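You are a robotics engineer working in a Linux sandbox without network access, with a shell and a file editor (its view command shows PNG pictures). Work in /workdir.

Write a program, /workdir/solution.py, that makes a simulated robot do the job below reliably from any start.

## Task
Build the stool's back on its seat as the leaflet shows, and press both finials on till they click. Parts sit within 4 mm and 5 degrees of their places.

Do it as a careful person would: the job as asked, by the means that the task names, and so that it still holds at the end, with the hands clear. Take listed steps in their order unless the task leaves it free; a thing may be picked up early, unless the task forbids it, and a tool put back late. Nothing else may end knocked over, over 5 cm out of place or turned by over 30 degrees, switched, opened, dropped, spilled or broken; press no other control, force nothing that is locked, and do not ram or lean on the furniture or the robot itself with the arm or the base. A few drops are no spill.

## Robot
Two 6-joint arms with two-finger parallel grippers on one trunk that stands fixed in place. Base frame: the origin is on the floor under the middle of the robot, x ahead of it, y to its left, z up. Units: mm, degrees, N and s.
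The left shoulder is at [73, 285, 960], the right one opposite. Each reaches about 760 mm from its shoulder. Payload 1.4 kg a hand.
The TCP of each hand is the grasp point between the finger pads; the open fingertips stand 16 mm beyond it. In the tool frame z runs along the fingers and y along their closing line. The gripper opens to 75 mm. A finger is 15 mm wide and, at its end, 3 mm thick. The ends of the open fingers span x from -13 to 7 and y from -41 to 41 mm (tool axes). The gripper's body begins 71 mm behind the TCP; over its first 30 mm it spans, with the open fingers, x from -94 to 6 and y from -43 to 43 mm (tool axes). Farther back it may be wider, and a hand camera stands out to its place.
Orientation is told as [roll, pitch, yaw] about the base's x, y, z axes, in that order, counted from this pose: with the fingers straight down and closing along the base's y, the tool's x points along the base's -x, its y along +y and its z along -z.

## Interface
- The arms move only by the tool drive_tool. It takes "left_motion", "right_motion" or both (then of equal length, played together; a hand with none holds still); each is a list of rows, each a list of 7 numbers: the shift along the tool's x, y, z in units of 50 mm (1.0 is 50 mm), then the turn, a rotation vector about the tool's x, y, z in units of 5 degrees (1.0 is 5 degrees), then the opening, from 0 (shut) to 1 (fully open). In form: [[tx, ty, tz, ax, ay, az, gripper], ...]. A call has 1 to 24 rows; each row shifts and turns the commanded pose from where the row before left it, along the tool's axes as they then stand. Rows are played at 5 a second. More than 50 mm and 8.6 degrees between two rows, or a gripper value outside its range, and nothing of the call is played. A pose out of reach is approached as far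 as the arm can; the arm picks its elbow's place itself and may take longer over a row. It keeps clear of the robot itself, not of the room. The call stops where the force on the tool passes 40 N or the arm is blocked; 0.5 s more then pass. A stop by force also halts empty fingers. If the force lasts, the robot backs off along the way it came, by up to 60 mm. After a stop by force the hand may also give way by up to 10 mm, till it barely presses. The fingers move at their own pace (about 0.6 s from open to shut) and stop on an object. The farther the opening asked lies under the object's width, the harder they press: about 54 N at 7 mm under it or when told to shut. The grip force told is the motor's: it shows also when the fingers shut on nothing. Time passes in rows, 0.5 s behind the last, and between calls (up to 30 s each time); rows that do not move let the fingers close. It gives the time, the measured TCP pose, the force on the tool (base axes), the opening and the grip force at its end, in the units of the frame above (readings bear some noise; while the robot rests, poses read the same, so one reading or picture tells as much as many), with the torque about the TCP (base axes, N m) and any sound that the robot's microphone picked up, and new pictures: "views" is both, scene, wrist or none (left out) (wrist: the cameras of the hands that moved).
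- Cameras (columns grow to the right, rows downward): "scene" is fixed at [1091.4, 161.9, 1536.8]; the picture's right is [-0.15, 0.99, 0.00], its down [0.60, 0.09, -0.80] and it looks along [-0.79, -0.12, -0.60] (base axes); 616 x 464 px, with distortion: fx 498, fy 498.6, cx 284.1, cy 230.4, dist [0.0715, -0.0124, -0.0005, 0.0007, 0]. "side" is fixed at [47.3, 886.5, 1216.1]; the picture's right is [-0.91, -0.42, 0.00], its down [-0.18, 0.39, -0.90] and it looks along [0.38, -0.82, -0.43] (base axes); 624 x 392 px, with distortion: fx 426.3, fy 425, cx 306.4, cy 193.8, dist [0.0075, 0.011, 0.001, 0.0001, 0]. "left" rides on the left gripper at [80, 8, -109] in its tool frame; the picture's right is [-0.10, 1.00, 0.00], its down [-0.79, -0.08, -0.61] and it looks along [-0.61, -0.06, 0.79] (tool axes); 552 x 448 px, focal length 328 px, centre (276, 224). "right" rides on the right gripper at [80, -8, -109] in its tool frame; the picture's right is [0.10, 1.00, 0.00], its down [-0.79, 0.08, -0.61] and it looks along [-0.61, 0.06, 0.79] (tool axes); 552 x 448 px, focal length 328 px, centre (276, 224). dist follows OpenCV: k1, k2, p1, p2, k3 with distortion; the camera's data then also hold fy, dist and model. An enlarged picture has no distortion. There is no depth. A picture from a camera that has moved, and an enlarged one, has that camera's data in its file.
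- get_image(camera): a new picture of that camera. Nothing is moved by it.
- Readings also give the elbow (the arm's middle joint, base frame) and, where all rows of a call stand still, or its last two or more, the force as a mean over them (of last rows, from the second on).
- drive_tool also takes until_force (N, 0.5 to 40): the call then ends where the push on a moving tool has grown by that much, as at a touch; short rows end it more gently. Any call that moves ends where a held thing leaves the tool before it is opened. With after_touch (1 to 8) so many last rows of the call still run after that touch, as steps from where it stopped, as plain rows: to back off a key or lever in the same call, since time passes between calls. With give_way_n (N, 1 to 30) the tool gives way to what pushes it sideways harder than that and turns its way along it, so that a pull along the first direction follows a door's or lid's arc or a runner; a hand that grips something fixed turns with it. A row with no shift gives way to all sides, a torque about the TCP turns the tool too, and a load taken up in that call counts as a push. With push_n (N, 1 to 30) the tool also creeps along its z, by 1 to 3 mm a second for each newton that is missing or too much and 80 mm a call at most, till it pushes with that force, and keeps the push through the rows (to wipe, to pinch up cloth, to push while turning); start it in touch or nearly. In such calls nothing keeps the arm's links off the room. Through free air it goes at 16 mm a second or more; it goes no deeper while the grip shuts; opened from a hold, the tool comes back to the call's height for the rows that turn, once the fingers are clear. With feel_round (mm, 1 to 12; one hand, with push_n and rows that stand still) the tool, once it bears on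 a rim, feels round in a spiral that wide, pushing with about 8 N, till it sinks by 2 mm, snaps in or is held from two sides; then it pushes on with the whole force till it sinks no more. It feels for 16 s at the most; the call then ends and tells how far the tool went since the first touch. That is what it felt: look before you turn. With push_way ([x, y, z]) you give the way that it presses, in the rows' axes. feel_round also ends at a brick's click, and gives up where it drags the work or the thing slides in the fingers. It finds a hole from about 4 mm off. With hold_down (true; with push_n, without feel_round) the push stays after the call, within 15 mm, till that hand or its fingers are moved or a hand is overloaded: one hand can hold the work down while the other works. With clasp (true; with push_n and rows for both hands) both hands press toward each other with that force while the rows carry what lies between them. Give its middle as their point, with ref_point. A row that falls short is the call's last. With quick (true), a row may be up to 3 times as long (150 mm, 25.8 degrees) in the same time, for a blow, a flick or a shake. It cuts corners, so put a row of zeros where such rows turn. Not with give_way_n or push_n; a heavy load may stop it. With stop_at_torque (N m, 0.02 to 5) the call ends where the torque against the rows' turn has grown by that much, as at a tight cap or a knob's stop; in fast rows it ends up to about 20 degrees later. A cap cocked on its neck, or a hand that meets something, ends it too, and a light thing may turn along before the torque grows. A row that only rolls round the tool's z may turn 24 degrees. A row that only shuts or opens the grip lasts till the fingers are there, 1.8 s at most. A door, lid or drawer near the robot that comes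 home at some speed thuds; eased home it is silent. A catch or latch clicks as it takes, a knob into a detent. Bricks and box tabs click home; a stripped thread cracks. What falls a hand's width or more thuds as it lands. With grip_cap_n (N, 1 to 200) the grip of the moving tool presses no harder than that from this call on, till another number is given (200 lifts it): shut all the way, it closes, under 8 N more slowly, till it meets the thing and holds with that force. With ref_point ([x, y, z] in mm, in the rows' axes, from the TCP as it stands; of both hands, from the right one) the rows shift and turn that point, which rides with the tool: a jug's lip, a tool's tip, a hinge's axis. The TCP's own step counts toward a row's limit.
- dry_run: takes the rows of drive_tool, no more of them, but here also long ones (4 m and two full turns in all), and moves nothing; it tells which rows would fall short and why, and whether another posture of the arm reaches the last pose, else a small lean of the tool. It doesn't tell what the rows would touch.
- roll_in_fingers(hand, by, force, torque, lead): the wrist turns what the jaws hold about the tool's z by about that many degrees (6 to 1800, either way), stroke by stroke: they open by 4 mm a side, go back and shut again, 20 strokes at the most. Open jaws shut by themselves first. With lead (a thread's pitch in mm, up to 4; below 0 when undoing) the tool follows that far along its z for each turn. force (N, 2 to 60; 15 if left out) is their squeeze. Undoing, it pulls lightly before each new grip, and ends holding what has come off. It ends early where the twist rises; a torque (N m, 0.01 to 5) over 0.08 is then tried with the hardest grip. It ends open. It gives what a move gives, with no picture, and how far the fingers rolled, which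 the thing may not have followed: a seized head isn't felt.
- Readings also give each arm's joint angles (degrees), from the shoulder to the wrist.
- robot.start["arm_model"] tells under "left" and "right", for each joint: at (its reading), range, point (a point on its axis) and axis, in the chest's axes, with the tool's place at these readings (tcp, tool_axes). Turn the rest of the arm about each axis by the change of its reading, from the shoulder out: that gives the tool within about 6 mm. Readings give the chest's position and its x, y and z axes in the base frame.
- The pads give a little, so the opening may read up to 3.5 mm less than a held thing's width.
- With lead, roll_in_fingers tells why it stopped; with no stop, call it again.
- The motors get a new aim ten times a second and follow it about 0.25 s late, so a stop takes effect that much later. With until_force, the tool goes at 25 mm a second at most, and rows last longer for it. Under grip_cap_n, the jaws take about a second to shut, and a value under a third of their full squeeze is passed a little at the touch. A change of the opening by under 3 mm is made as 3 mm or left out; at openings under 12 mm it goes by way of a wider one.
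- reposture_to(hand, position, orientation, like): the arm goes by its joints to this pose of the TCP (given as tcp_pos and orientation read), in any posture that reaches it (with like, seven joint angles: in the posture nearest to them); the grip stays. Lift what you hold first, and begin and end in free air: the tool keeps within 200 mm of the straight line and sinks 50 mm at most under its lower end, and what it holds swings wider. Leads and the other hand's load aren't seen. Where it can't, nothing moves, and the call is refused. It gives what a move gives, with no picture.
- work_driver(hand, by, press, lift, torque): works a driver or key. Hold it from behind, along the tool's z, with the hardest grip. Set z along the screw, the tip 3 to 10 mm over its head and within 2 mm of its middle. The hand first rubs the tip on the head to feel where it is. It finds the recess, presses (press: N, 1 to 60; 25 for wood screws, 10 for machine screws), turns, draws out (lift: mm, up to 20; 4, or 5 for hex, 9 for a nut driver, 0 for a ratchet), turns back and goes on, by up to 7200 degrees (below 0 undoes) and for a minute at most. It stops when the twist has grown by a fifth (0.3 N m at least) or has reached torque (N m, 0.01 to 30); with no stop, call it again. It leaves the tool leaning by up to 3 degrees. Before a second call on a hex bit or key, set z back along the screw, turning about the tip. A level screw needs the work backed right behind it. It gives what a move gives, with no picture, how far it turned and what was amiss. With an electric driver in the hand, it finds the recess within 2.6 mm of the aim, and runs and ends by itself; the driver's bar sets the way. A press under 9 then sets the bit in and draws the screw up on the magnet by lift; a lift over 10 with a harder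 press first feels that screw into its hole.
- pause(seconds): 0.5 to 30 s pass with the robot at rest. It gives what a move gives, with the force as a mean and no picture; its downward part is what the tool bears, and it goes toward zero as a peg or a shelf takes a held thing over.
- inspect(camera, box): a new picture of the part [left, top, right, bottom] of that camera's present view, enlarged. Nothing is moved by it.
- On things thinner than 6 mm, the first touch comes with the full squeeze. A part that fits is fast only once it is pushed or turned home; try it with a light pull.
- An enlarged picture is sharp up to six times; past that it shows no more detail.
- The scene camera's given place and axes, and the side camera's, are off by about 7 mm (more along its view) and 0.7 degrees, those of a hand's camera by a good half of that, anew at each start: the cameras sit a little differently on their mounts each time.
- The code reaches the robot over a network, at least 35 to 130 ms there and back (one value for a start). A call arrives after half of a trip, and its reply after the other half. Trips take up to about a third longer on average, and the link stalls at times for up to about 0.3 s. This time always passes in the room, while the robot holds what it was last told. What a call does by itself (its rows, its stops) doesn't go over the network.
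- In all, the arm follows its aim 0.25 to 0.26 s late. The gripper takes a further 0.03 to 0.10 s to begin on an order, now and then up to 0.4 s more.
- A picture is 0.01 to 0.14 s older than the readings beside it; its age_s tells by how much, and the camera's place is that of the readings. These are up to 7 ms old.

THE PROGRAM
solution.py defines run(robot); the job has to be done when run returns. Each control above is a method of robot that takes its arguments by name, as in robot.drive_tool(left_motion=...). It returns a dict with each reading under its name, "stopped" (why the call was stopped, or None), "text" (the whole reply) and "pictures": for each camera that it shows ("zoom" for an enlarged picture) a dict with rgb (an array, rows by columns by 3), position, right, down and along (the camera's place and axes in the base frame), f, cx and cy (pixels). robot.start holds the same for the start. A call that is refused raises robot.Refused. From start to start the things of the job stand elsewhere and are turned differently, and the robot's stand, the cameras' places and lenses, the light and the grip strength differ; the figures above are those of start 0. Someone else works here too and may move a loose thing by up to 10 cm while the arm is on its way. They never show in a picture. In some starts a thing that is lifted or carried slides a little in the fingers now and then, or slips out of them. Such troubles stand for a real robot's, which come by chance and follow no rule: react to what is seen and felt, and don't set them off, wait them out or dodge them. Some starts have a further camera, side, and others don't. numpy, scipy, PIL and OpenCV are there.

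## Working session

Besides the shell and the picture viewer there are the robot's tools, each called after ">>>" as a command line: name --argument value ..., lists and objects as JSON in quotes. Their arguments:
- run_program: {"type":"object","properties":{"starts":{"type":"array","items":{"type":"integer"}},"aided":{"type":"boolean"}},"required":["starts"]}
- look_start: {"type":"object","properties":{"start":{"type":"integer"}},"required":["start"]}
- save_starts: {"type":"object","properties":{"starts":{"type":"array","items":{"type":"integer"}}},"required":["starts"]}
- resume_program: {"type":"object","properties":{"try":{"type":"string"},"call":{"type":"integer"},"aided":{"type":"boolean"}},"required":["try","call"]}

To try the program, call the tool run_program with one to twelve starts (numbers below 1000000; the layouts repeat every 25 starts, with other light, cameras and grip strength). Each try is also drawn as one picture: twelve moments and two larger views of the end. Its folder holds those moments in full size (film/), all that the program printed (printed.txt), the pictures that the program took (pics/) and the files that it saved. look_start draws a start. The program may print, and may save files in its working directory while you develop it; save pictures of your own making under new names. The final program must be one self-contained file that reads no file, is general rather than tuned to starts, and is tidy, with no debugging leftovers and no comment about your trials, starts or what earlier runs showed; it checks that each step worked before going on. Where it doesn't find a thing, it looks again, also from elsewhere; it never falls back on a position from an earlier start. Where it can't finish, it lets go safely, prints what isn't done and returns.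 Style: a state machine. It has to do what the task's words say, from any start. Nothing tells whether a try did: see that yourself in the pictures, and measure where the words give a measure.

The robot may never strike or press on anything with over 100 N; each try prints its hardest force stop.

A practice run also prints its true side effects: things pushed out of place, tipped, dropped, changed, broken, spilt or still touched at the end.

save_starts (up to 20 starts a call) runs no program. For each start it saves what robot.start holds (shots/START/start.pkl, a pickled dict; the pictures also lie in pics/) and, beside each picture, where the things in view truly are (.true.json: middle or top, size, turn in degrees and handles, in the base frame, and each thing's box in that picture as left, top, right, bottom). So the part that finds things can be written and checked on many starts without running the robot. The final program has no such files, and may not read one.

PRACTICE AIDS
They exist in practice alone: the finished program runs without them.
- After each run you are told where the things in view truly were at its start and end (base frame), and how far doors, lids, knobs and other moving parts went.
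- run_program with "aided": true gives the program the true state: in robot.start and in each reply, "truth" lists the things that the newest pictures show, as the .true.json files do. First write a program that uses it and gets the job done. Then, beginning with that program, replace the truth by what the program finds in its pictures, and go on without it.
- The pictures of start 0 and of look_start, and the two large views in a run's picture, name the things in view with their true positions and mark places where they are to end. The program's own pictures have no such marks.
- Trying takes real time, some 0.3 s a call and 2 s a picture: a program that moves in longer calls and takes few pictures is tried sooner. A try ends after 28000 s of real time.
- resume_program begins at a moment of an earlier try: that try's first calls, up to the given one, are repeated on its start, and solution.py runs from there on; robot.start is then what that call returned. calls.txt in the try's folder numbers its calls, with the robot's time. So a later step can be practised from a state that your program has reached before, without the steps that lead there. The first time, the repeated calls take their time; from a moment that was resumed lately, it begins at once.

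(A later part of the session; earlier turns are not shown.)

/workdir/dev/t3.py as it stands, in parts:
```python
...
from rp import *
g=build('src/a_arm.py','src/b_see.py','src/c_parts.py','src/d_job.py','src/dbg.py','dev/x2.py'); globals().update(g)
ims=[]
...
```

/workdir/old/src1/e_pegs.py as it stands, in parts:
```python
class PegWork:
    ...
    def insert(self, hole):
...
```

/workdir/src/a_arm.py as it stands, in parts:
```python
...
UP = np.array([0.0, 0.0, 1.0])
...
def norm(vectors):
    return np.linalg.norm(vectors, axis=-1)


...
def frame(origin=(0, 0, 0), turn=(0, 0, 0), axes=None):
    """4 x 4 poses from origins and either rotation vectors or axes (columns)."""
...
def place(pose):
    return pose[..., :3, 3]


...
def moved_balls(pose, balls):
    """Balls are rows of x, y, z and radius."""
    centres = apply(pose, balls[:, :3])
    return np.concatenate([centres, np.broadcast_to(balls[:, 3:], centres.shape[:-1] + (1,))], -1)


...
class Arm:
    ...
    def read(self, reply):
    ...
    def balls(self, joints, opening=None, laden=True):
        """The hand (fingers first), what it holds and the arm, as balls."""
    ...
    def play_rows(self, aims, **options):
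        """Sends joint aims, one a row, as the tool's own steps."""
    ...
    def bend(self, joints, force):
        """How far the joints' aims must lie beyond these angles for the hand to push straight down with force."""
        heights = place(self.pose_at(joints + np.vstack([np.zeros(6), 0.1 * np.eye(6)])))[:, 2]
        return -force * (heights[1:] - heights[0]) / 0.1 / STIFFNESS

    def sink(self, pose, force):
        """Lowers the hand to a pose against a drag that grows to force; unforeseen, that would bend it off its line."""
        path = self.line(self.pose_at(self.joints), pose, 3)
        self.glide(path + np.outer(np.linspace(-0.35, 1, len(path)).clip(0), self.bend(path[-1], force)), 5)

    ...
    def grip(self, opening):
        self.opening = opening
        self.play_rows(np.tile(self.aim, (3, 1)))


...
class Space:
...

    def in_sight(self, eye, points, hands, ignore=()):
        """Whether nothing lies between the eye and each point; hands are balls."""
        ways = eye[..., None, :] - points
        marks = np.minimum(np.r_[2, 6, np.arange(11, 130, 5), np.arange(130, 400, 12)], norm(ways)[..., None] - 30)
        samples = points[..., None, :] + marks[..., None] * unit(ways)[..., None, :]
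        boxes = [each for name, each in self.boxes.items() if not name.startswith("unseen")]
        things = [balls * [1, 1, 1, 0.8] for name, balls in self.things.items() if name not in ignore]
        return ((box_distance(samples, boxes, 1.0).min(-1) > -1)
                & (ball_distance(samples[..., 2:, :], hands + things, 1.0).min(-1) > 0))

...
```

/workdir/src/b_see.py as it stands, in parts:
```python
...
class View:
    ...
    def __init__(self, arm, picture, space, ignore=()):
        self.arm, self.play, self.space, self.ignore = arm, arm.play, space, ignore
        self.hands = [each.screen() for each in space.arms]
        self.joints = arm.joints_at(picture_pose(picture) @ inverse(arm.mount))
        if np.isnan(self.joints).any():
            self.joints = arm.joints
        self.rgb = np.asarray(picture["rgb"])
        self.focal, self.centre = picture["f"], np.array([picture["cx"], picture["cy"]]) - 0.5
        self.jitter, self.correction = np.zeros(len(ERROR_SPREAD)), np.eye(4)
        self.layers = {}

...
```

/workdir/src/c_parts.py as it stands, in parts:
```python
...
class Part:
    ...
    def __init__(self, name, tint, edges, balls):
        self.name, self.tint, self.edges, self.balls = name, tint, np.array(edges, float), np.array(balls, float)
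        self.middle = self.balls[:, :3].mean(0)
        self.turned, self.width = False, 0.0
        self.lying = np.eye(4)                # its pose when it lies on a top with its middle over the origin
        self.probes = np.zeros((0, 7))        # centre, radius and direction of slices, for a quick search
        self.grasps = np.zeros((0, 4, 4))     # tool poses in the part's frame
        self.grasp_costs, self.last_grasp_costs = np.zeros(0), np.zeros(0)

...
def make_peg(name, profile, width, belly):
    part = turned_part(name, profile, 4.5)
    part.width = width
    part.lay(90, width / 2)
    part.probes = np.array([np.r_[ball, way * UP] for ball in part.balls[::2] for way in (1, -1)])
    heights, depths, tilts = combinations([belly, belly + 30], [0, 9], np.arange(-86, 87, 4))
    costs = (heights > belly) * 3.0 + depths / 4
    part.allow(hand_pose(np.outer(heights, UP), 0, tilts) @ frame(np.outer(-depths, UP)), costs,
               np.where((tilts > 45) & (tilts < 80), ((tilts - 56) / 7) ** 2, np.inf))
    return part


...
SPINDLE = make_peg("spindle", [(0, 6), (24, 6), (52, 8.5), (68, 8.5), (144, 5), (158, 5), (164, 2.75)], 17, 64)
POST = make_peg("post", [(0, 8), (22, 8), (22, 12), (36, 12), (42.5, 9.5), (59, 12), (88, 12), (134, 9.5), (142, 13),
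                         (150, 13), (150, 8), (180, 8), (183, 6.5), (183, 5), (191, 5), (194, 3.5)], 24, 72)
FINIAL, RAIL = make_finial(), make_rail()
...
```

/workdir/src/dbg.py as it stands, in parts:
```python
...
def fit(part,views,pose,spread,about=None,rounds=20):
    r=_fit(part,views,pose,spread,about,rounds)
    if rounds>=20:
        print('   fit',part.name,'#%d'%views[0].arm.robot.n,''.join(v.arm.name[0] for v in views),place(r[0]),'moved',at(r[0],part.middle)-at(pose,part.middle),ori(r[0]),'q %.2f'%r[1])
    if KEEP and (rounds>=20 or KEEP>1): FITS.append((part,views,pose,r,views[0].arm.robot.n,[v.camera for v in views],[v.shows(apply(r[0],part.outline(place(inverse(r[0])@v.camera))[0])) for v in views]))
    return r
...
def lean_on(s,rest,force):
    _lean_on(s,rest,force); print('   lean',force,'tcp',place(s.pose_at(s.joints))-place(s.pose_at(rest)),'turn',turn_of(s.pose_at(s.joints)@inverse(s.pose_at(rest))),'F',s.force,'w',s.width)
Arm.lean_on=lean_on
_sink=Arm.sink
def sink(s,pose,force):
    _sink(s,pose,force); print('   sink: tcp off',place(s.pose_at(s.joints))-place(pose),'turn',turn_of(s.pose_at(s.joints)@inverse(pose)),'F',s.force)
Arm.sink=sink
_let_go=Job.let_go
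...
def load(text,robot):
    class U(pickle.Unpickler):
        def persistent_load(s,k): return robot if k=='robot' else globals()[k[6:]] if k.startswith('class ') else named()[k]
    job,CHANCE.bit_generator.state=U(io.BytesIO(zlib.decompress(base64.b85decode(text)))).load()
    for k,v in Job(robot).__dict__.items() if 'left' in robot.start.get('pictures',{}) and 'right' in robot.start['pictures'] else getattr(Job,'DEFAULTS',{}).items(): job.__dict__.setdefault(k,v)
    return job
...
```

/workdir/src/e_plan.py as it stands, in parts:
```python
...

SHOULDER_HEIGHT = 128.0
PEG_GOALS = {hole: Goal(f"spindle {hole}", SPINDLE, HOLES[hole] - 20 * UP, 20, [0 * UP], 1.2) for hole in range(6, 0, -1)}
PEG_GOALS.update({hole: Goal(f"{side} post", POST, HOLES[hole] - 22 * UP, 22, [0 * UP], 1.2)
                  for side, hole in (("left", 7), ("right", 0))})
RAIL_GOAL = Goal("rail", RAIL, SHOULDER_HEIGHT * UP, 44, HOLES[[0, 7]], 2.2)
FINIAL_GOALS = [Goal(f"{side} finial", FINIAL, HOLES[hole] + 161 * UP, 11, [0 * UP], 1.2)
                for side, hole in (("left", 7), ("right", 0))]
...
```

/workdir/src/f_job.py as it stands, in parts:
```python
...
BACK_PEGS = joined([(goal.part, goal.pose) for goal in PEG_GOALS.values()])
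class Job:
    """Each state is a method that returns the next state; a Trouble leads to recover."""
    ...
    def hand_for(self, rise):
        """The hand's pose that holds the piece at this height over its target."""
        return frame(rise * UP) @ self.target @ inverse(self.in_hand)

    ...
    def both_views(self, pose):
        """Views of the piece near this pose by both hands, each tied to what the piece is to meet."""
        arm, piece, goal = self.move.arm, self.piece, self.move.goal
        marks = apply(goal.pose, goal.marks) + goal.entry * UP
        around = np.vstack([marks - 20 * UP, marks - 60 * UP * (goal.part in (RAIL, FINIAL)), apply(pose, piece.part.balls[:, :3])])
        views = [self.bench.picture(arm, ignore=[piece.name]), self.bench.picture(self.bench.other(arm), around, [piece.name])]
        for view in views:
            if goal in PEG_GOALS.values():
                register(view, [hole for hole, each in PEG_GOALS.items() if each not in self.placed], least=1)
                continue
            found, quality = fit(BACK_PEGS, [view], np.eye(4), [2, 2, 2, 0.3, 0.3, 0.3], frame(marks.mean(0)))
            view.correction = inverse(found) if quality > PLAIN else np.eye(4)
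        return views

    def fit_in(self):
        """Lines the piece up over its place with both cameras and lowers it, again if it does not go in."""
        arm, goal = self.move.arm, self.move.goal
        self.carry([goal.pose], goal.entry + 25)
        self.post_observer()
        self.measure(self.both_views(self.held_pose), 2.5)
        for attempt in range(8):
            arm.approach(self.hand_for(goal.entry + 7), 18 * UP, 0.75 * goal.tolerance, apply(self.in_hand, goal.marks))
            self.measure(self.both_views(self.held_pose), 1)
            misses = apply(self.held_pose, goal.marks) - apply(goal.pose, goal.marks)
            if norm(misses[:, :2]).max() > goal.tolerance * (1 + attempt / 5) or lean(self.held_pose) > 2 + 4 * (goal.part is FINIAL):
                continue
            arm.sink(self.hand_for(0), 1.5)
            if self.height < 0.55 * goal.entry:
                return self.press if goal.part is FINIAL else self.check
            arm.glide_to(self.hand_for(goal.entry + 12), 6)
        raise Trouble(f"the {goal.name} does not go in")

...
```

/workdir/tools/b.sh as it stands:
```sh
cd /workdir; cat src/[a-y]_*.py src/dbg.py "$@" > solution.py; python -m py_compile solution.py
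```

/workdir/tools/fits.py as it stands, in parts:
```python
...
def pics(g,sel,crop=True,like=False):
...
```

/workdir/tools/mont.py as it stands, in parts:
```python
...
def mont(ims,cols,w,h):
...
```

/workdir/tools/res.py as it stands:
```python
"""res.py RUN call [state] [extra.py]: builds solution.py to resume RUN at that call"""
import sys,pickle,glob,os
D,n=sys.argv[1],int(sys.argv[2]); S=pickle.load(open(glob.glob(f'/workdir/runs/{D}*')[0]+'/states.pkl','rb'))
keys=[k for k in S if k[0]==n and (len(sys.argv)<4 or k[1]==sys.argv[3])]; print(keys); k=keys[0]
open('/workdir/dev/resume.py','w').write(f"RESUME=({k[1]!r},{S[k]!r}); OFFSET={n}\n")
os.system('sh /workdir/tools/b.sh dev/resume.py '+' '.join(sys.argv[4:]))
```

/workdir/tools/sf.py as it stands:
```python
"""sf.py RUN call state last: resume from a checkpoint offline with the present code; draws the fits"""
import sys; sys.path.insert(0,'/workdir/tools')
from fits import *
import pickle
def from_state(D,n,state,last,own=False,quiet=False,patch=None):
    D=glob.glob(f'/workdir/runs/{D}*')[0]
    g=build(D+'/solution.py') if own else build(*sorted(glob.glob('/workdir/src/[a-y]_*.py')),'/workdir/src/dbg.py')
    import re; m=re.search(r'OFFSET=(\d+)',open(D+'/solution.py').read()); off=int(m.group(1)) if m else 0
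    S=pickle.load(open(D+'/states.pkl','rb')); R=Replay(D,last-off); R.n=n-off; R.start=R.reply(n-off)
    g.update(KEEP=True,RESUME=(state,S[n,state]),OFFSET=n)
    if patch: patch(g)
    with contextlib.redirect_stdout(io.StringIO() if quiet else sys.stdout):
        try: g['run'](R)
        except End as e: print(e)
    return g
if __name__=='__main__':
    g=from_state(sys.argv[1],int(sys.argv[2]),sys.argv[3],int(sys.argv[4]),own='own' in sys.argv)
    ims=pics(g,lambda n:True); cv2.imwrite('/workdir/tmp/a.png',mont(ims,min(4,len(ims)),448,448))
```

View /workdir/tmp/a.png

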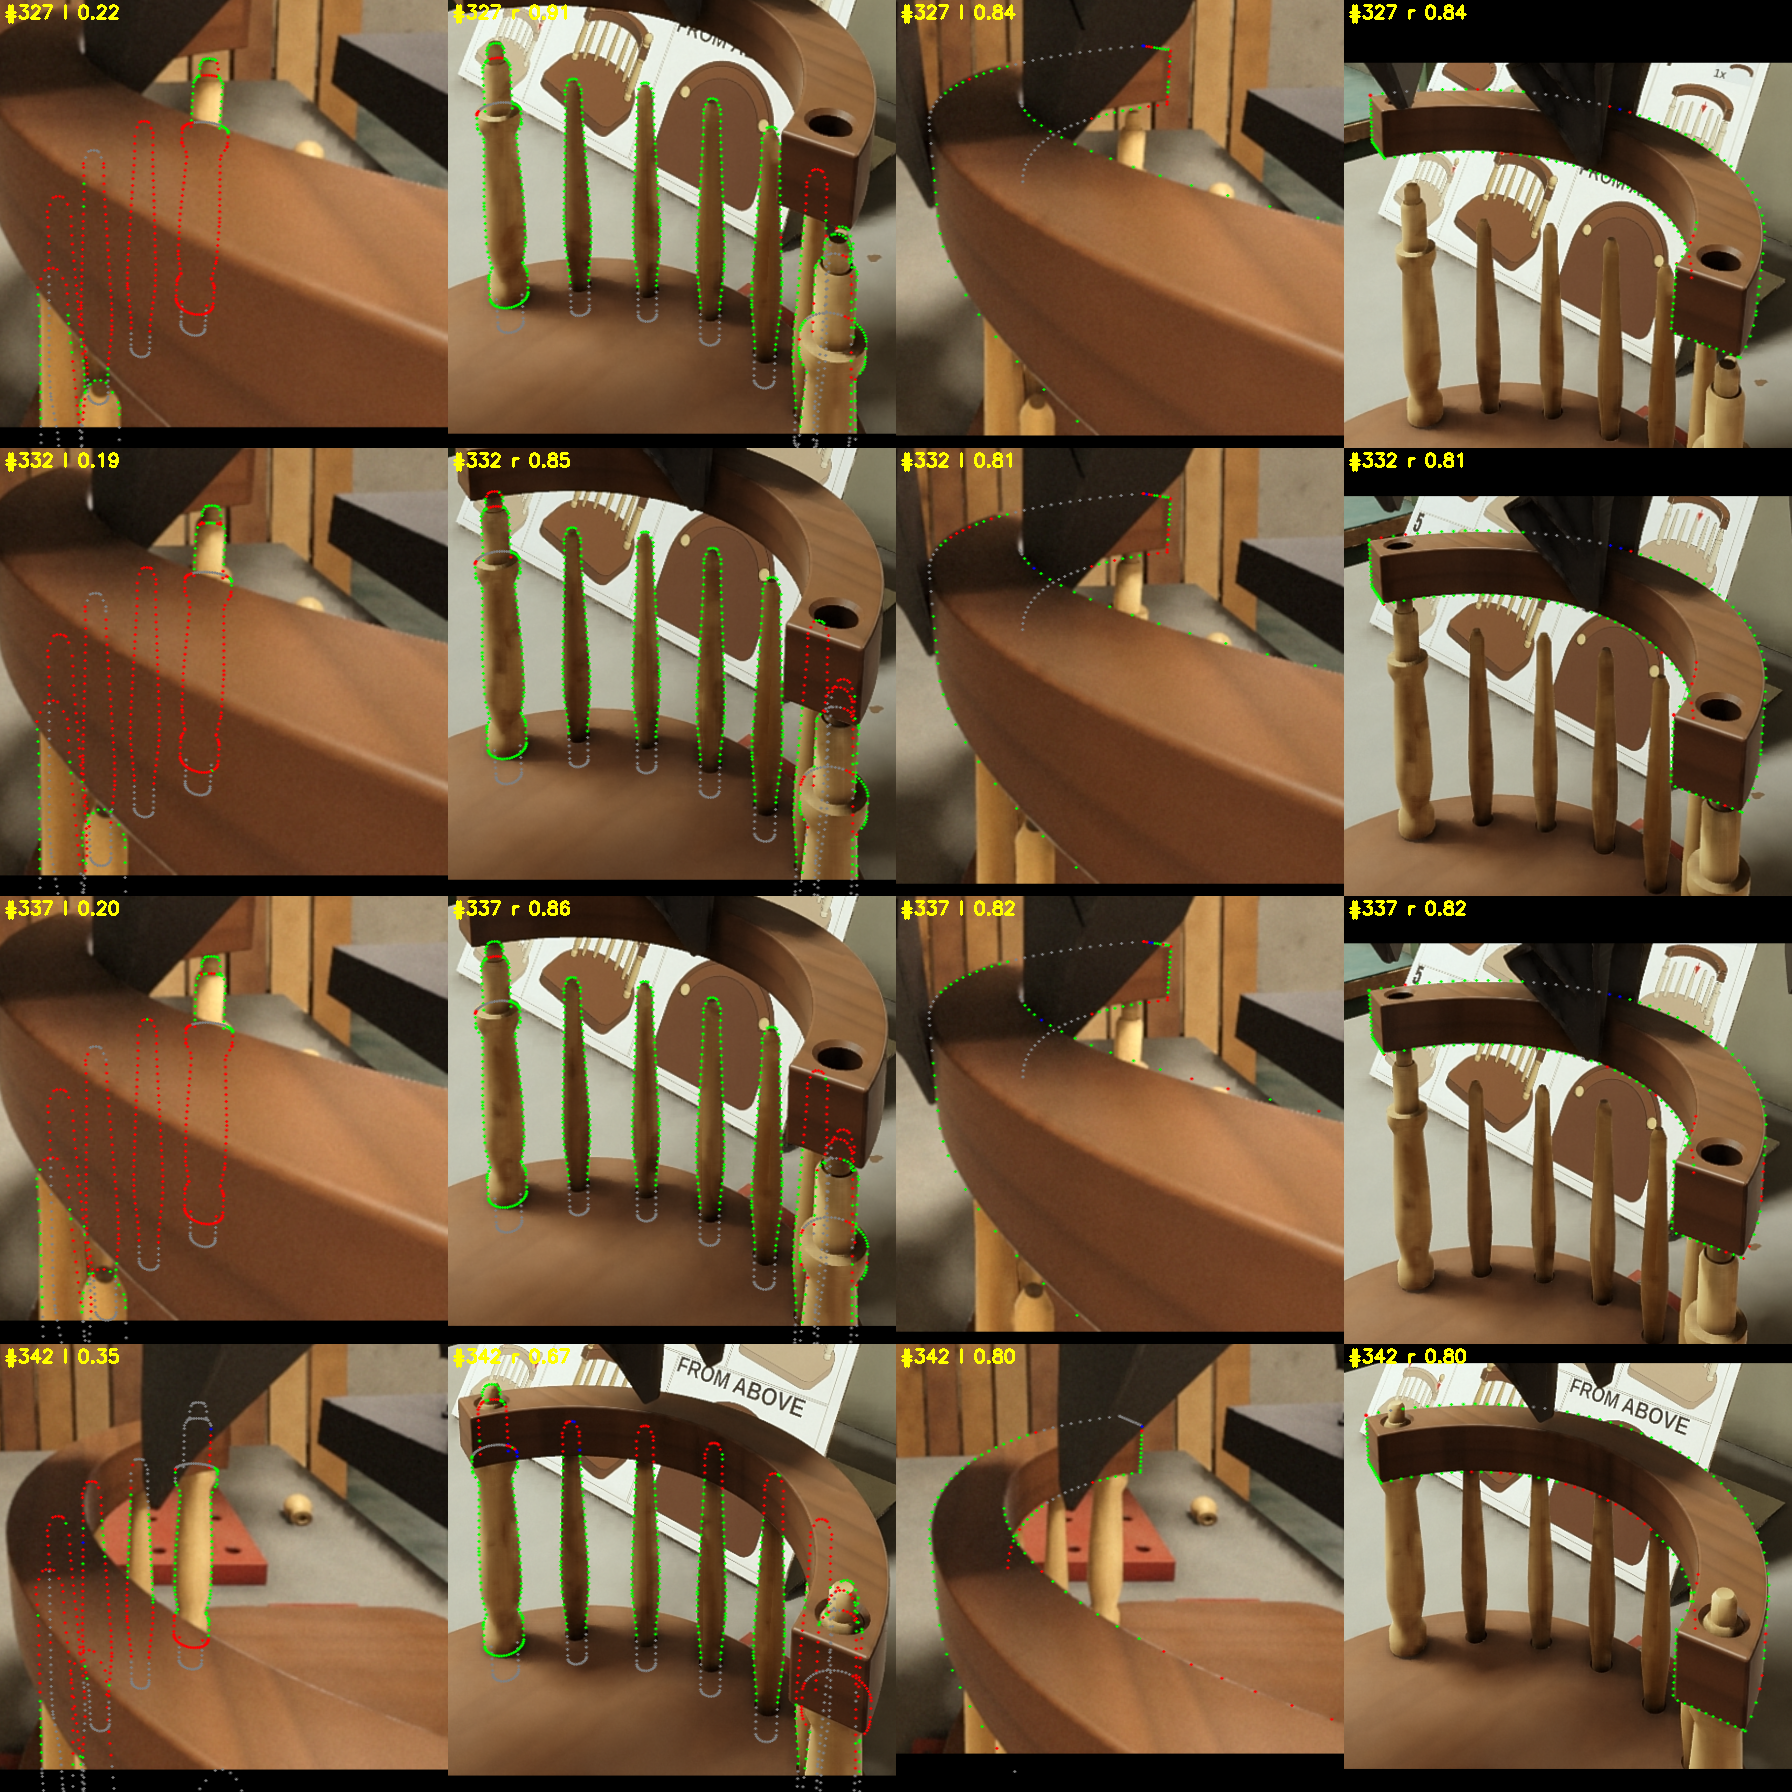

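```bash
cd /workdir && python - <<'E'
p='src/a_arm.py'; s=open(p).read()
s=s.replace("def sink(self, pose, force):","def sink(self, pose, force, **options):").replace("self.bend(path[-1], force)), 5)","self.bend(path[-1], force)), 5, **options)")
s=s.replace("        self.play_rows(np.tile(self.aim, (3, 1)))","        self.play_rows(np.tile(self.aim, (3, 1)), grip_cap_n=200)")
s=s.replace("def in_sight(self, eye, points, hands, ignore=()):","def in_sight(self, eye, points, screens, ignore=()):").replace("each point; hands are balls.","each point; screens are further groups of balls.").replace("hands + things","screens + things")
open(p,'w').write(s)
p='src/b_see.py'; s=open(p).read()
s=s.replace("self.hands","self.screens")
open(p,'w').write(s)
p='src/c_parts.py'; s=open(p).read()
s=s.replace("[(0, 8), (22, 8), (22, 12)","[(0, 8), (20, 8), (20, 12)")
open(p,'w').write(s)
p='src/e_plan.py'; s=open(p).read()
s=s.replace("SHOULDER_HEIGHT = 128.0","SHOULDER_HEIGHT = 130.0").replace("HOLES[hole] - 22 * UP, 22,","HOLES[hole] - 20 * UP, 20,").replace("HOLES[hole] + 161 * UP, 11,","HOLES[hole] + 162 * UP, 12,")
open(p,'w').write(s)
p='src/f_job.py'; s=open(p).read()
s=s.replace('''            found, quality = fit(BACK_PEGS, [view], np.eye(4), [2, 2, 2, 0.3, 0.3, 0.3], frame(marks.mean(0)))
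''','''            view.screens.append(moved_balls(pose, piece.part.balls))
            found, quality = fit(BACK_PEGS, [view], np.eye(4), [2, 2, 2, 0.3, 0.3, 0.3], frame(marks.mean(0)))
            view.screens.pop()
''')
s=s.replace('''            arm.sink(self.hand_for(0), 1.5)
            if self.height < 0.55 * goal.entry:
                return self.press if goal.part is FINIAL else self.check
''','''            arm.sink(self.hand_for(0), 1.5, grip_cap_n=goal.part.light_grip)
            depth, aside = goal.entry - self.height, norm((place(arm.pose) - place(self.hand_for(0)))[:2])
            if depth > 0.35 * goal.entry and aside < 0.45 * depth:
                return self.press if goal.part is FINIAL else self.check
            arm.grip(0)
''')
open(p,'w').write(s)
p='src/c_parts.py'; s=open(p).read()
s=s.replace('''        self.turned, self.width = False, 0.0
''','''        self.turned, self.width = False, 0.0
        self.light_grip = 200                 # the grip in which it is lowered into place
''')
s=s.replace("    part.width = width\n","    part.width, part.light_grip = width, 4\n")
open(p,'w').write(s)
p='src/dbg.py'; s=open(p).read()
s=s.replace("def sink(s,pose,force):\n    _sink(s,pose,force)","def sink(s,pose,force,**o):\n    _sink(s,pose,force,**o)").replace("'F',s.force)\nArm.sink","'F',s.force,'w',s.width)\nArm.sink")
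s=s.replace("    for k,v in Job(robot)","    for a in job.bench.arms: a.reply=robot.start\n    for k,v in Job(robot)")
open(p,'w').write(s)
E
cat > dev/stop4.py <<'E'
STOP_AT=lambda s,n: n=='take'
E
python tools/res.py 016 182 fit_in dev/stop4.py
```

```text
[(182, 'fit_in')]
```

>>> resume_program --try "runs/016_start0" --call 182 --aided true

```text
start 0: the program ran to its end; ended at 398 s after 14 calls; force stops 0; side effects: none; picture: runs/018_start0/film.png
truly, at the start (base frame, mm): back post middle [475.0, -340.0, 842.0], turned -90.0 degrees; spindle middle [405.0, -200.0, 827.0], turned -90.0 degrees; spindle middle [335.0, -270.0, 827.0], turned -90.0 degrees; spindle middle [405.0, -270.0, 827.0], turned -90.0 degrees; spindle middle [405.0, -340.0, 827.0], turned -90.0 degrees; spindle middle [475.0, -270.0, 827.0], turned -90.0 degrees; spindle middle [335.0, -200.0, 827.0], turned -90.0 degrees; back post middle [475.0, -200.0, 842.0], turned -90.0 degrees; back rail middle [357.0, 369.0, 756.0], turned 154.0 degrees; ball finial middle [417.0, -463.0, 754.0], turned -75.0 degrees; ball finial middle [231.0, -309.0, 754.0], turned 82.0 degrees; stool seat middle [358.0, 50.0, 754.0], turned -90.0 degrees
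truly, at the end (base frame, mm): back post middle [475.0, -340.0, 842.0], turned -90.0 degrees; spindle middle [465.0, 114.0, 830.0], turned 0.0 degrees; spindle middle [480.0, 28.0, 830.0], turned -90.0 degrees; spindle middle [465.0, -14.0, 830.0], turned -30.0 degrees; spindle middle [480.0, 72.0, 830.0], turned -45.0 degrees; spindle middle [475.0, -270.0, 827.0], turned -90.0 degrees; spindle middle [437.0, 149.0, 830.0], turned -52.0 degrees; back post middle [475.0, -200.0, 842.0], turned -90.0 degrees; back rail middle [357.0, 369.0, 756.0], turned 154.0 degrees; ball finial middle [417.0, -463.0, 754.0], turned -75.0 degrees; ball finial middle [231.0, -309.0, 754.0], turned 82.0 degrees; stool seat middle [358.0, 50.0, 754.0], turned -90.0 degrees; leaflet middle [660.0, 316.0, 873.0], turned -86.0 degrees
FIT_IN #182 t=0 
   fit spindle #188 rl [115.4 -64.5  28.3] moved [2.8 2.2 0.7] lean 0.3@53 yaw 59.7 q 0.78
   approach right 1 miss [-0.2  0.2  1.3] bias [-0.2 -0.4 -0.1 -0.4  0.2 -0.1]
   fit spindle #191 rl [114.1 -64.4   9. ] moved [-1.  -0.5  0.6] lean 0.2@-119 yaw 60.0 q 0.80
   sink: tcp off [ 0.  -1.1  0.3] turn [-0.   0.1 -0.2] F [0.4 0.1 2.9] w 16.3
CHECK #192 t=394 
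   release: off [ 0.  -1.1  0.3] lean 0.1@34 yaw 59.8 F [0.4 0.1 2.9] w 16.3
   fit spindle #196 rl [115.5 -64.8 -19.7] moved [0.3 0.  0.3] lean 0.1@145 yaw 60.0 q 0.91
TAKE #196 t=398 right spindle no. 6 at [ 122.9 -323.8   60.6] cost 5 tilt 54 head 7 -> spindle 1
END #196 t=398 placed 5
```

```bash
cd /workdir && python tools/res.py 017 338 check
```

```text
[(338, 'check')]
```

>>> resume_program --try "runs/017_start0" --call 338 --aided true

```text
start 0: the program ran to its end; ended at 862 s after 63 calls; force stops 0; side effects: ws finial0 is still touched; picture: runs/019_start0/film.png
truly, at the start (base frame, mm): back post middle [475.0, -340.0, 842.0], turned -90.0 degrees; spindle middle [405.0, -200.0, 827.0], turned -90.0 degrees; spindle middle [335.0, -270.0, 827.0], turned -90.0 degrees; spindle middle [405.0, -270.0, 827.0], turned -90.0 degrees; spindle middle [405.0, -340.0, 827.0], turned -90.0 degrees; spindle middle [475.0, -270.0, 827.0], turned -90.0 degrees; spindle middle [335.0, -200.0, 827.0], turned -90.0 degrees; back post middle [475.0, -200.0, 842.0], turned -90.0 degrees; back rail middle [357.0, 369.0, 756.0], turned 154.0 degrees; ball finial middle [417.0, -463.0, 754.0], turned -75.0 degrees; ball finial middle [231.0, -309.0, 754.0], turned 82.0 degrees; stool seat middle [358.0, 50.0, 754.0], turned -90.0 degrees
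truly, at the end (base frame, mm): back post middle [400.0, -73.0, 845.0], turned -44.0 degrees; spindle middle [465.0, 114.0, 830.0], turned 0.0 degrees; spindle middle [480.0, 28.0, 830.0], turned -90.0 degrees; spindle middle [465.0, -14.0, 830.0], turned -34.0 degrees; spindle middle [480.0, 72.0, 830.0], turned -45.0 degrees; spindle middle [437.0, -49.0, 830.0], turned -60.0 degrees; spindle middle [437.0, 149.0, 830.0], turned -52.0 degrees; back post middle [400.0, 172.0, 845.0], turned -43.0 degrees; back rail middle [439.0, 50.0, 914.0], turned -90.0 degrees; ball finial middle [400.0, -73.0, 949.0], turned -102.0 degrees; ball finial middle [231.0, -309.0, 754.0], turned 82.0 degrees; stool seat middle [358.0, 50.0, 754.0], turned -90.0 degrees
.0@0 yaw 0.0 q 0.80
   approach right 1 miss [-0.9 -0.3  1.9] bias [ 0.1 -0.3 -0.1 -0.2  0.4  0.3]
FIT_IN #370 t=797 
   fit group #376 r [ 1.1 -1.2 -2.8] moved [ 1.1 -0.3 -2.8] lean 0.1@-93 yaw 0.6 q 0.84
   fit group #376 l [ 0.3 -1.4  1.4] moved [ 0.7 -1.3  1. ] lean 0.3@31 yaw -0.1 q 0.77
   fit finial #376 rl [  46.  -118.9  201.8] moved [-1.4  3.3  2.5] lean 1.1@-97 yaw -22.6 q 0.78
   approach right 3 miss [ 0.4 -0.5  0.5] bias [ 0.3 -0.5  0.6 -0.6  0.4  0.4]
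   fit group #381 r [-0.3 -1.3 -2.1] moved [-0.7 -1.  -1.7] lean 0.3@-165 yaw 0.2 q 0.82
   fit group #381 l [-0.2 -1.2  1.9] moved [ 0.2 -1.   1.4] lean 0.3@34 yaw -0.0 q 0.74
   fit finial #381 rl [  49.8 -124.9  180.4] moved [ 0.8 -1.4 -1.1] lean 1.0@139 yaw -22.7 q 0.69
   approach right 2 miss [ 0.   0.3 -0.7] bias [ 0.2 -0.6  0.5 -0.5  0.6  0.6]
   fit group #385 r [-0.4 -1.8 -0.8] moved [-0.7 -1.5 -0.4] lean 0.2@-157 yaw 0.2 q 0.81
   fit group #385 l [-0.7 -0.8  1.9] moved [-0.5 -0.7  1.5] lean 0.3@39 yaw -0.0 q 0.74
   fit finial #385 rl [  47.8 -122.4  180.8] moved [-0.2  0.4  0.4] lean 1.4@33 yaw -22.4 q 0.75
   sink: tcp off [ 1.3  1.6 11.8] turn [ 0.9 -1.4 -0. ] F [3.3 2.1 7.3] w 28.1
   approach right 1 miss [-0.6  0.3  1.8] bias [ 0.2 -0.6  0.8 -0.8  0.6  0.6]
   fit group #391 r [-0.5 -2.7 -1.2] moved [-0.4 -1.9 -1.3] lean 0.3@78 yaw 0.2 q 0.82
   fit group #391 l [ 0.6 -1.2  1.1] moved [ 0.7 -1.   1. ] lean 0.2@68 yaw 0.0 q 0.71
   fit finial #391 rl [  47.3 -122.   182.1] moved [-0.7  0.2 -0.7] lean 0.9@-111 yaw -22.5 q 0.75
   sink: tcp off [ 0.5 -0.1  0.8] turn [ 0.1 -0.1 -0.1] F [1.  0.5 5.2] w 28.1
PRESS #392 t=844 
   lean 8 tcp [-0.6  0.1 -1.3] turn [-0.1  0.2  0. ] F [ 0.3  1.3 11.5] w 28.1
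   lean 12 tcp [-1.9 -0.2 -1.9] turn [-0.2  0.4  0.1] F [ 2.2  1.  15.6] w 28.1
  SOUND 395 heard snap
   lean 16 tcp [-2.2  0.1 -3.4] turn [-0.   0.5  0.2] F [-0.4 -0.9 17.8] w 28.1
   lean 20 tcp [-2.5 -0.5 -4.1] turn [-0.2  0.6  0.2] F [-1.2 -0.7 21. ] w 28.1
   lean 24 tcp [-3.6 -1.6 -7.7] turn [-0.5  1.2  0.1] F [-1.7 -0.7 24.4] w 28.1
   lean 28 tcp [ -3.8  -2.  -10.3] turn [-0.7  1.6  0.1] F [ 1.   0.5 28.1] w 28.1
   lean 32 tcp [ -4.3  -1.6 -10.7] turn [-0.8  1.7  0.1] F [ 2.   2.3 33.5] w 28.1
   lean 36 tcp [ -5.   -2.1 -11.4] turn [-0.9  1.8  0.1] F [-0.6  1.4 34.8] w 28.1
   lean 0 tcp [ 3.9  1.9 10.6] turn [ 1.1 -1.8 -0.1] F [1.7 1.2 4.8] w 28.0
the finial does not click
RECOVER #401 t=862 
GIVE_UP #401 t=862 
not done: left finial, right finial
END #401 t=862 placed 9
```

```bash
cd /workdir; grep -v '^ *approach' runs/019_start0/printed.txt | head -24 | cut -c1-150; python - <<'E'
import pickle
L=pickle.load(open('runs/019_start0/log.pkl','rb'))
for n,e in enumerate(L):
    r=e.get('reply',{})
    if r.get('heard'): print(n+338,r['text'][:900])
    if n+338 in(369,370,385,386,392,393,394,395,396,400,401):
        print(n+338,[(t['name'],t['centre'],t.get('tilt')) for t in r.get('truth',[]) if 'fini' in t['name'] or 'rail' in t['name']])
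E
rm -f tmp/a.png; python - <<'E'
import sys; sys.path.insert(0,'/workdir/tools')
from sf import *
g=from_state('019',338,'check',392,own=True,quiet=True)
g['FITS']=[f for f in g['FITS'] if f[0].name=='finial']
ims=pics(g,lambda n:True); cv2.imwrite('/workdir/tmp/a.png',mont(ims,4,400,400))
E
```

```text
CHECK #338 t=0 
   release: off [ 1.  -0.6  1.9] lean 0.2@-50 yaw 0.1 F [1.9 0.3 4. ] w 30.5
   fit group #342 l [ 2.  -2.4  5.7] moved [ 1.7 -2.3  6. ] lean 0.6@112 yaw -0.3 q 0.74
   fit group #342 r [ 2.2 -2.  -0.4] moved [ 2.4 -1.8 -0.7] lean 0.4@61 yaw -0.1 q 0.91
   fit rail #342 lr [  0.5  -0.  128.3] moved [0.4 0.2 0.3] lean 0.4@-93 yaw 0.2 q 0.59
LOOK #342 t=722 
   fit finial #345 r [  62.4 -539.1  -17.8] moved [-0.1  0.1  0.1] lean 79.0@104 yaw 104.5 q 0.94
TAKE #345 t=730 right finial no. 10 at [  57.  -518.2  -13.6] cost 25 tilt 34 head -75 -> (array([-112., -105.,   22.]), 0)
   fit finial #348 r [  64.6 -538.1  -17.2] moved [2.2 1.  0.5] lean 79.0@104 yaw 104.5 q 0.93
SET_DOWN #353 t=758 
   release: off [-1.4 -2.6  1.4] lean 1.9@-41 yaw 112.2 F [-0.7 -1.   4.9] w 27.8
LOOK #360 t=775 
   fit finial #363 r [-113.9 -106.3    0.7] moved [-0.  -0.   0.2] lean 0.0@0 yaw 0.0 q 0.87
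TAKE #363 t=782 right finial no. 10 at [-113.9 -106.3   22.7] cost 4 tilt 15 head 59 -> right finial
   fit finial #366 r [-114.3 -104.9   -0.1] moved [-0.4  1.5 -0.9] lean 0.0@0 yaw 0.0 q 0.80
FIT_IN #370 t=797 
   fit group #376 r [ 1.1 -1.2 -2.8] moved [ 1.1 -0.3 -2.8] lean 0.1@-93 yaw 0.6 q 0.84
   fit group #376 l [ 0.3 -1.4  1.4] moved [ 0.7 -1.3  1. ] lean 0.3@31 yaw -0.1 q 0.77
   fit finial #376 rl [  46.  -118.9  201.8] moved [-1.4  3.3  2.5] lean 1.1@-97 yaw -22.6 q 0.78
   fit group #381 r [-0.3 -1.3 -2.1] moved [-0.7 -1.  -1.7] lean 0.3@-165 yaw 0.2 q 0.82
   fit group #381 l [-0.2 -1.2  1.9] moved [ 0.2 -1.   1.4] lean 0.3@34 yaw -0.0 q 0.74
   fit finial #381 rl [  49.8 -124.9  180.4] moved [ 0.8 -1.4 -1.1] lean 1.0@139 yaw -22.7 q 0.69
   fit group #385 r [-0.4 -1.8 -0.8] moved [-0.7 -1.5 -0.4] lean 0.2@-157 yaw 0.2 q 0.81
   fit group #385 l [-0.7 -0.8  1.9] moved [-0.5 -0.7  1.5] lean 0.3@39 yaw -0.0 q 0.74
369 [('back rail', [439.0, 50.0, 914.0], 0), ('ball finial', [239.0, -57.0, 786.0], 0), ('ball finial', [231.0, -309.0, 754.0], 79)]
370 [('back rail', [439.0, 50.0, 914.0], 0), ('ball finial', [238.0, -57.0, 835.0], 0), ('ball finial', [231.0, -309.0, 754.0], 79)]
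385 [('back rail', [439.0, 50.0, 914.0], 0), ('ball finial', [400.0, -72.0, 966.0], 1), ('ball finial', [231.0, -309.0, 754.0], 79)]
386 [('back rail', [441.0, 53.0, 914.0], 0), ('ball finial', [402.0, -71.0, 960.0], 2), ('ball finial', [231.0, -309.0, 754.0], 79)]
392 [('back rail', [440.0, 50.0, 914.0], 0), ('ball finial', [401.0, -73.0, 950.0], 0), ('ball finial', [231.0, -309.0, 754.0], 79)]
393 [('back rail', [439.0, 50.0, 914.0], 0), ('ball finial', [401.0, -72.0, 950.0], 0), ('ball finial', [231.0, -309.0, 754.0], 79)]
394 [('back rail', [439.0, 50.0, 914.0], 0), ('ball finial', [401.0, -73.0, 950.0], 0), ('ball finial', [231.0, -309.0, 754.0], 79)]
395 clock: 849.3
left_tcp_pos: [283.5, -9.2, 1052.1]
left_orientation: [-8.1, -38.2, -16.5]
left_force: [1.5, -2.0, 0.4]
left_torque: [0.03, 0.08, -0.05]
left_width: 74.5
left_finger_force: 0.0
left_joint angles: [58.3, 0.8, 0.0, 92.6, 51.3, 107.6, 33.3]
left_elbow: [73.0, 280.0, 1224.1]
right_tcp_pos: [400.4, -70.9, 955.3]
right_orientation: [-1.4, -15.0, 41.7]
right_force: [-0.4, -0.9, 17.8]
right_torque: [0.13, 0.0, 0.02]
right_width: 28.1
right_finger_force: 54.0
right_joint angles: [34.5, 26.5, 0.0, 76.6, 61.8, 89.6, -7.0]
right_elbow: [173.9, -221.9, 1196.0]
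right joints allow a turn about the tool's z of: [130.0, -30.0]
chest position: [-0.4, 0.2, 960.1]
chest axes: [[1.0, 0.0, 0.0002], [0.0, 1.0, 0.0], [-0.0002, 0.0, 1.0]]
heard: snap
395 [('back rail', [439.0, 50.0, 914.0], 0), ('ball finial', [401.0, -72.0, 949.0], 0), ('ball finial', [231.0, -309.0, 754.0], 79)]
396 [('back rail', [439.0, 50.0, 914.0], 0), ('ball finial', [400.0, -72.0, 949.0], 0), ('ball finial', [231.0, -309.0, 754.0], 79)]
400 [('back rail', [439.0, 50.0, 914.0], 0), ('ball finial', [400.0, -72.0, 949.0], 0), ('ball finial', [231.0, -309.0, 754.0], 79)]
401 [('back rail', [439.0, 50.0, 914.0], 0), ('ball finial', [400.0, -73.0, 949.0], 0), ('ball finial', [231.0, -309.0, 754.0], 79)]
```

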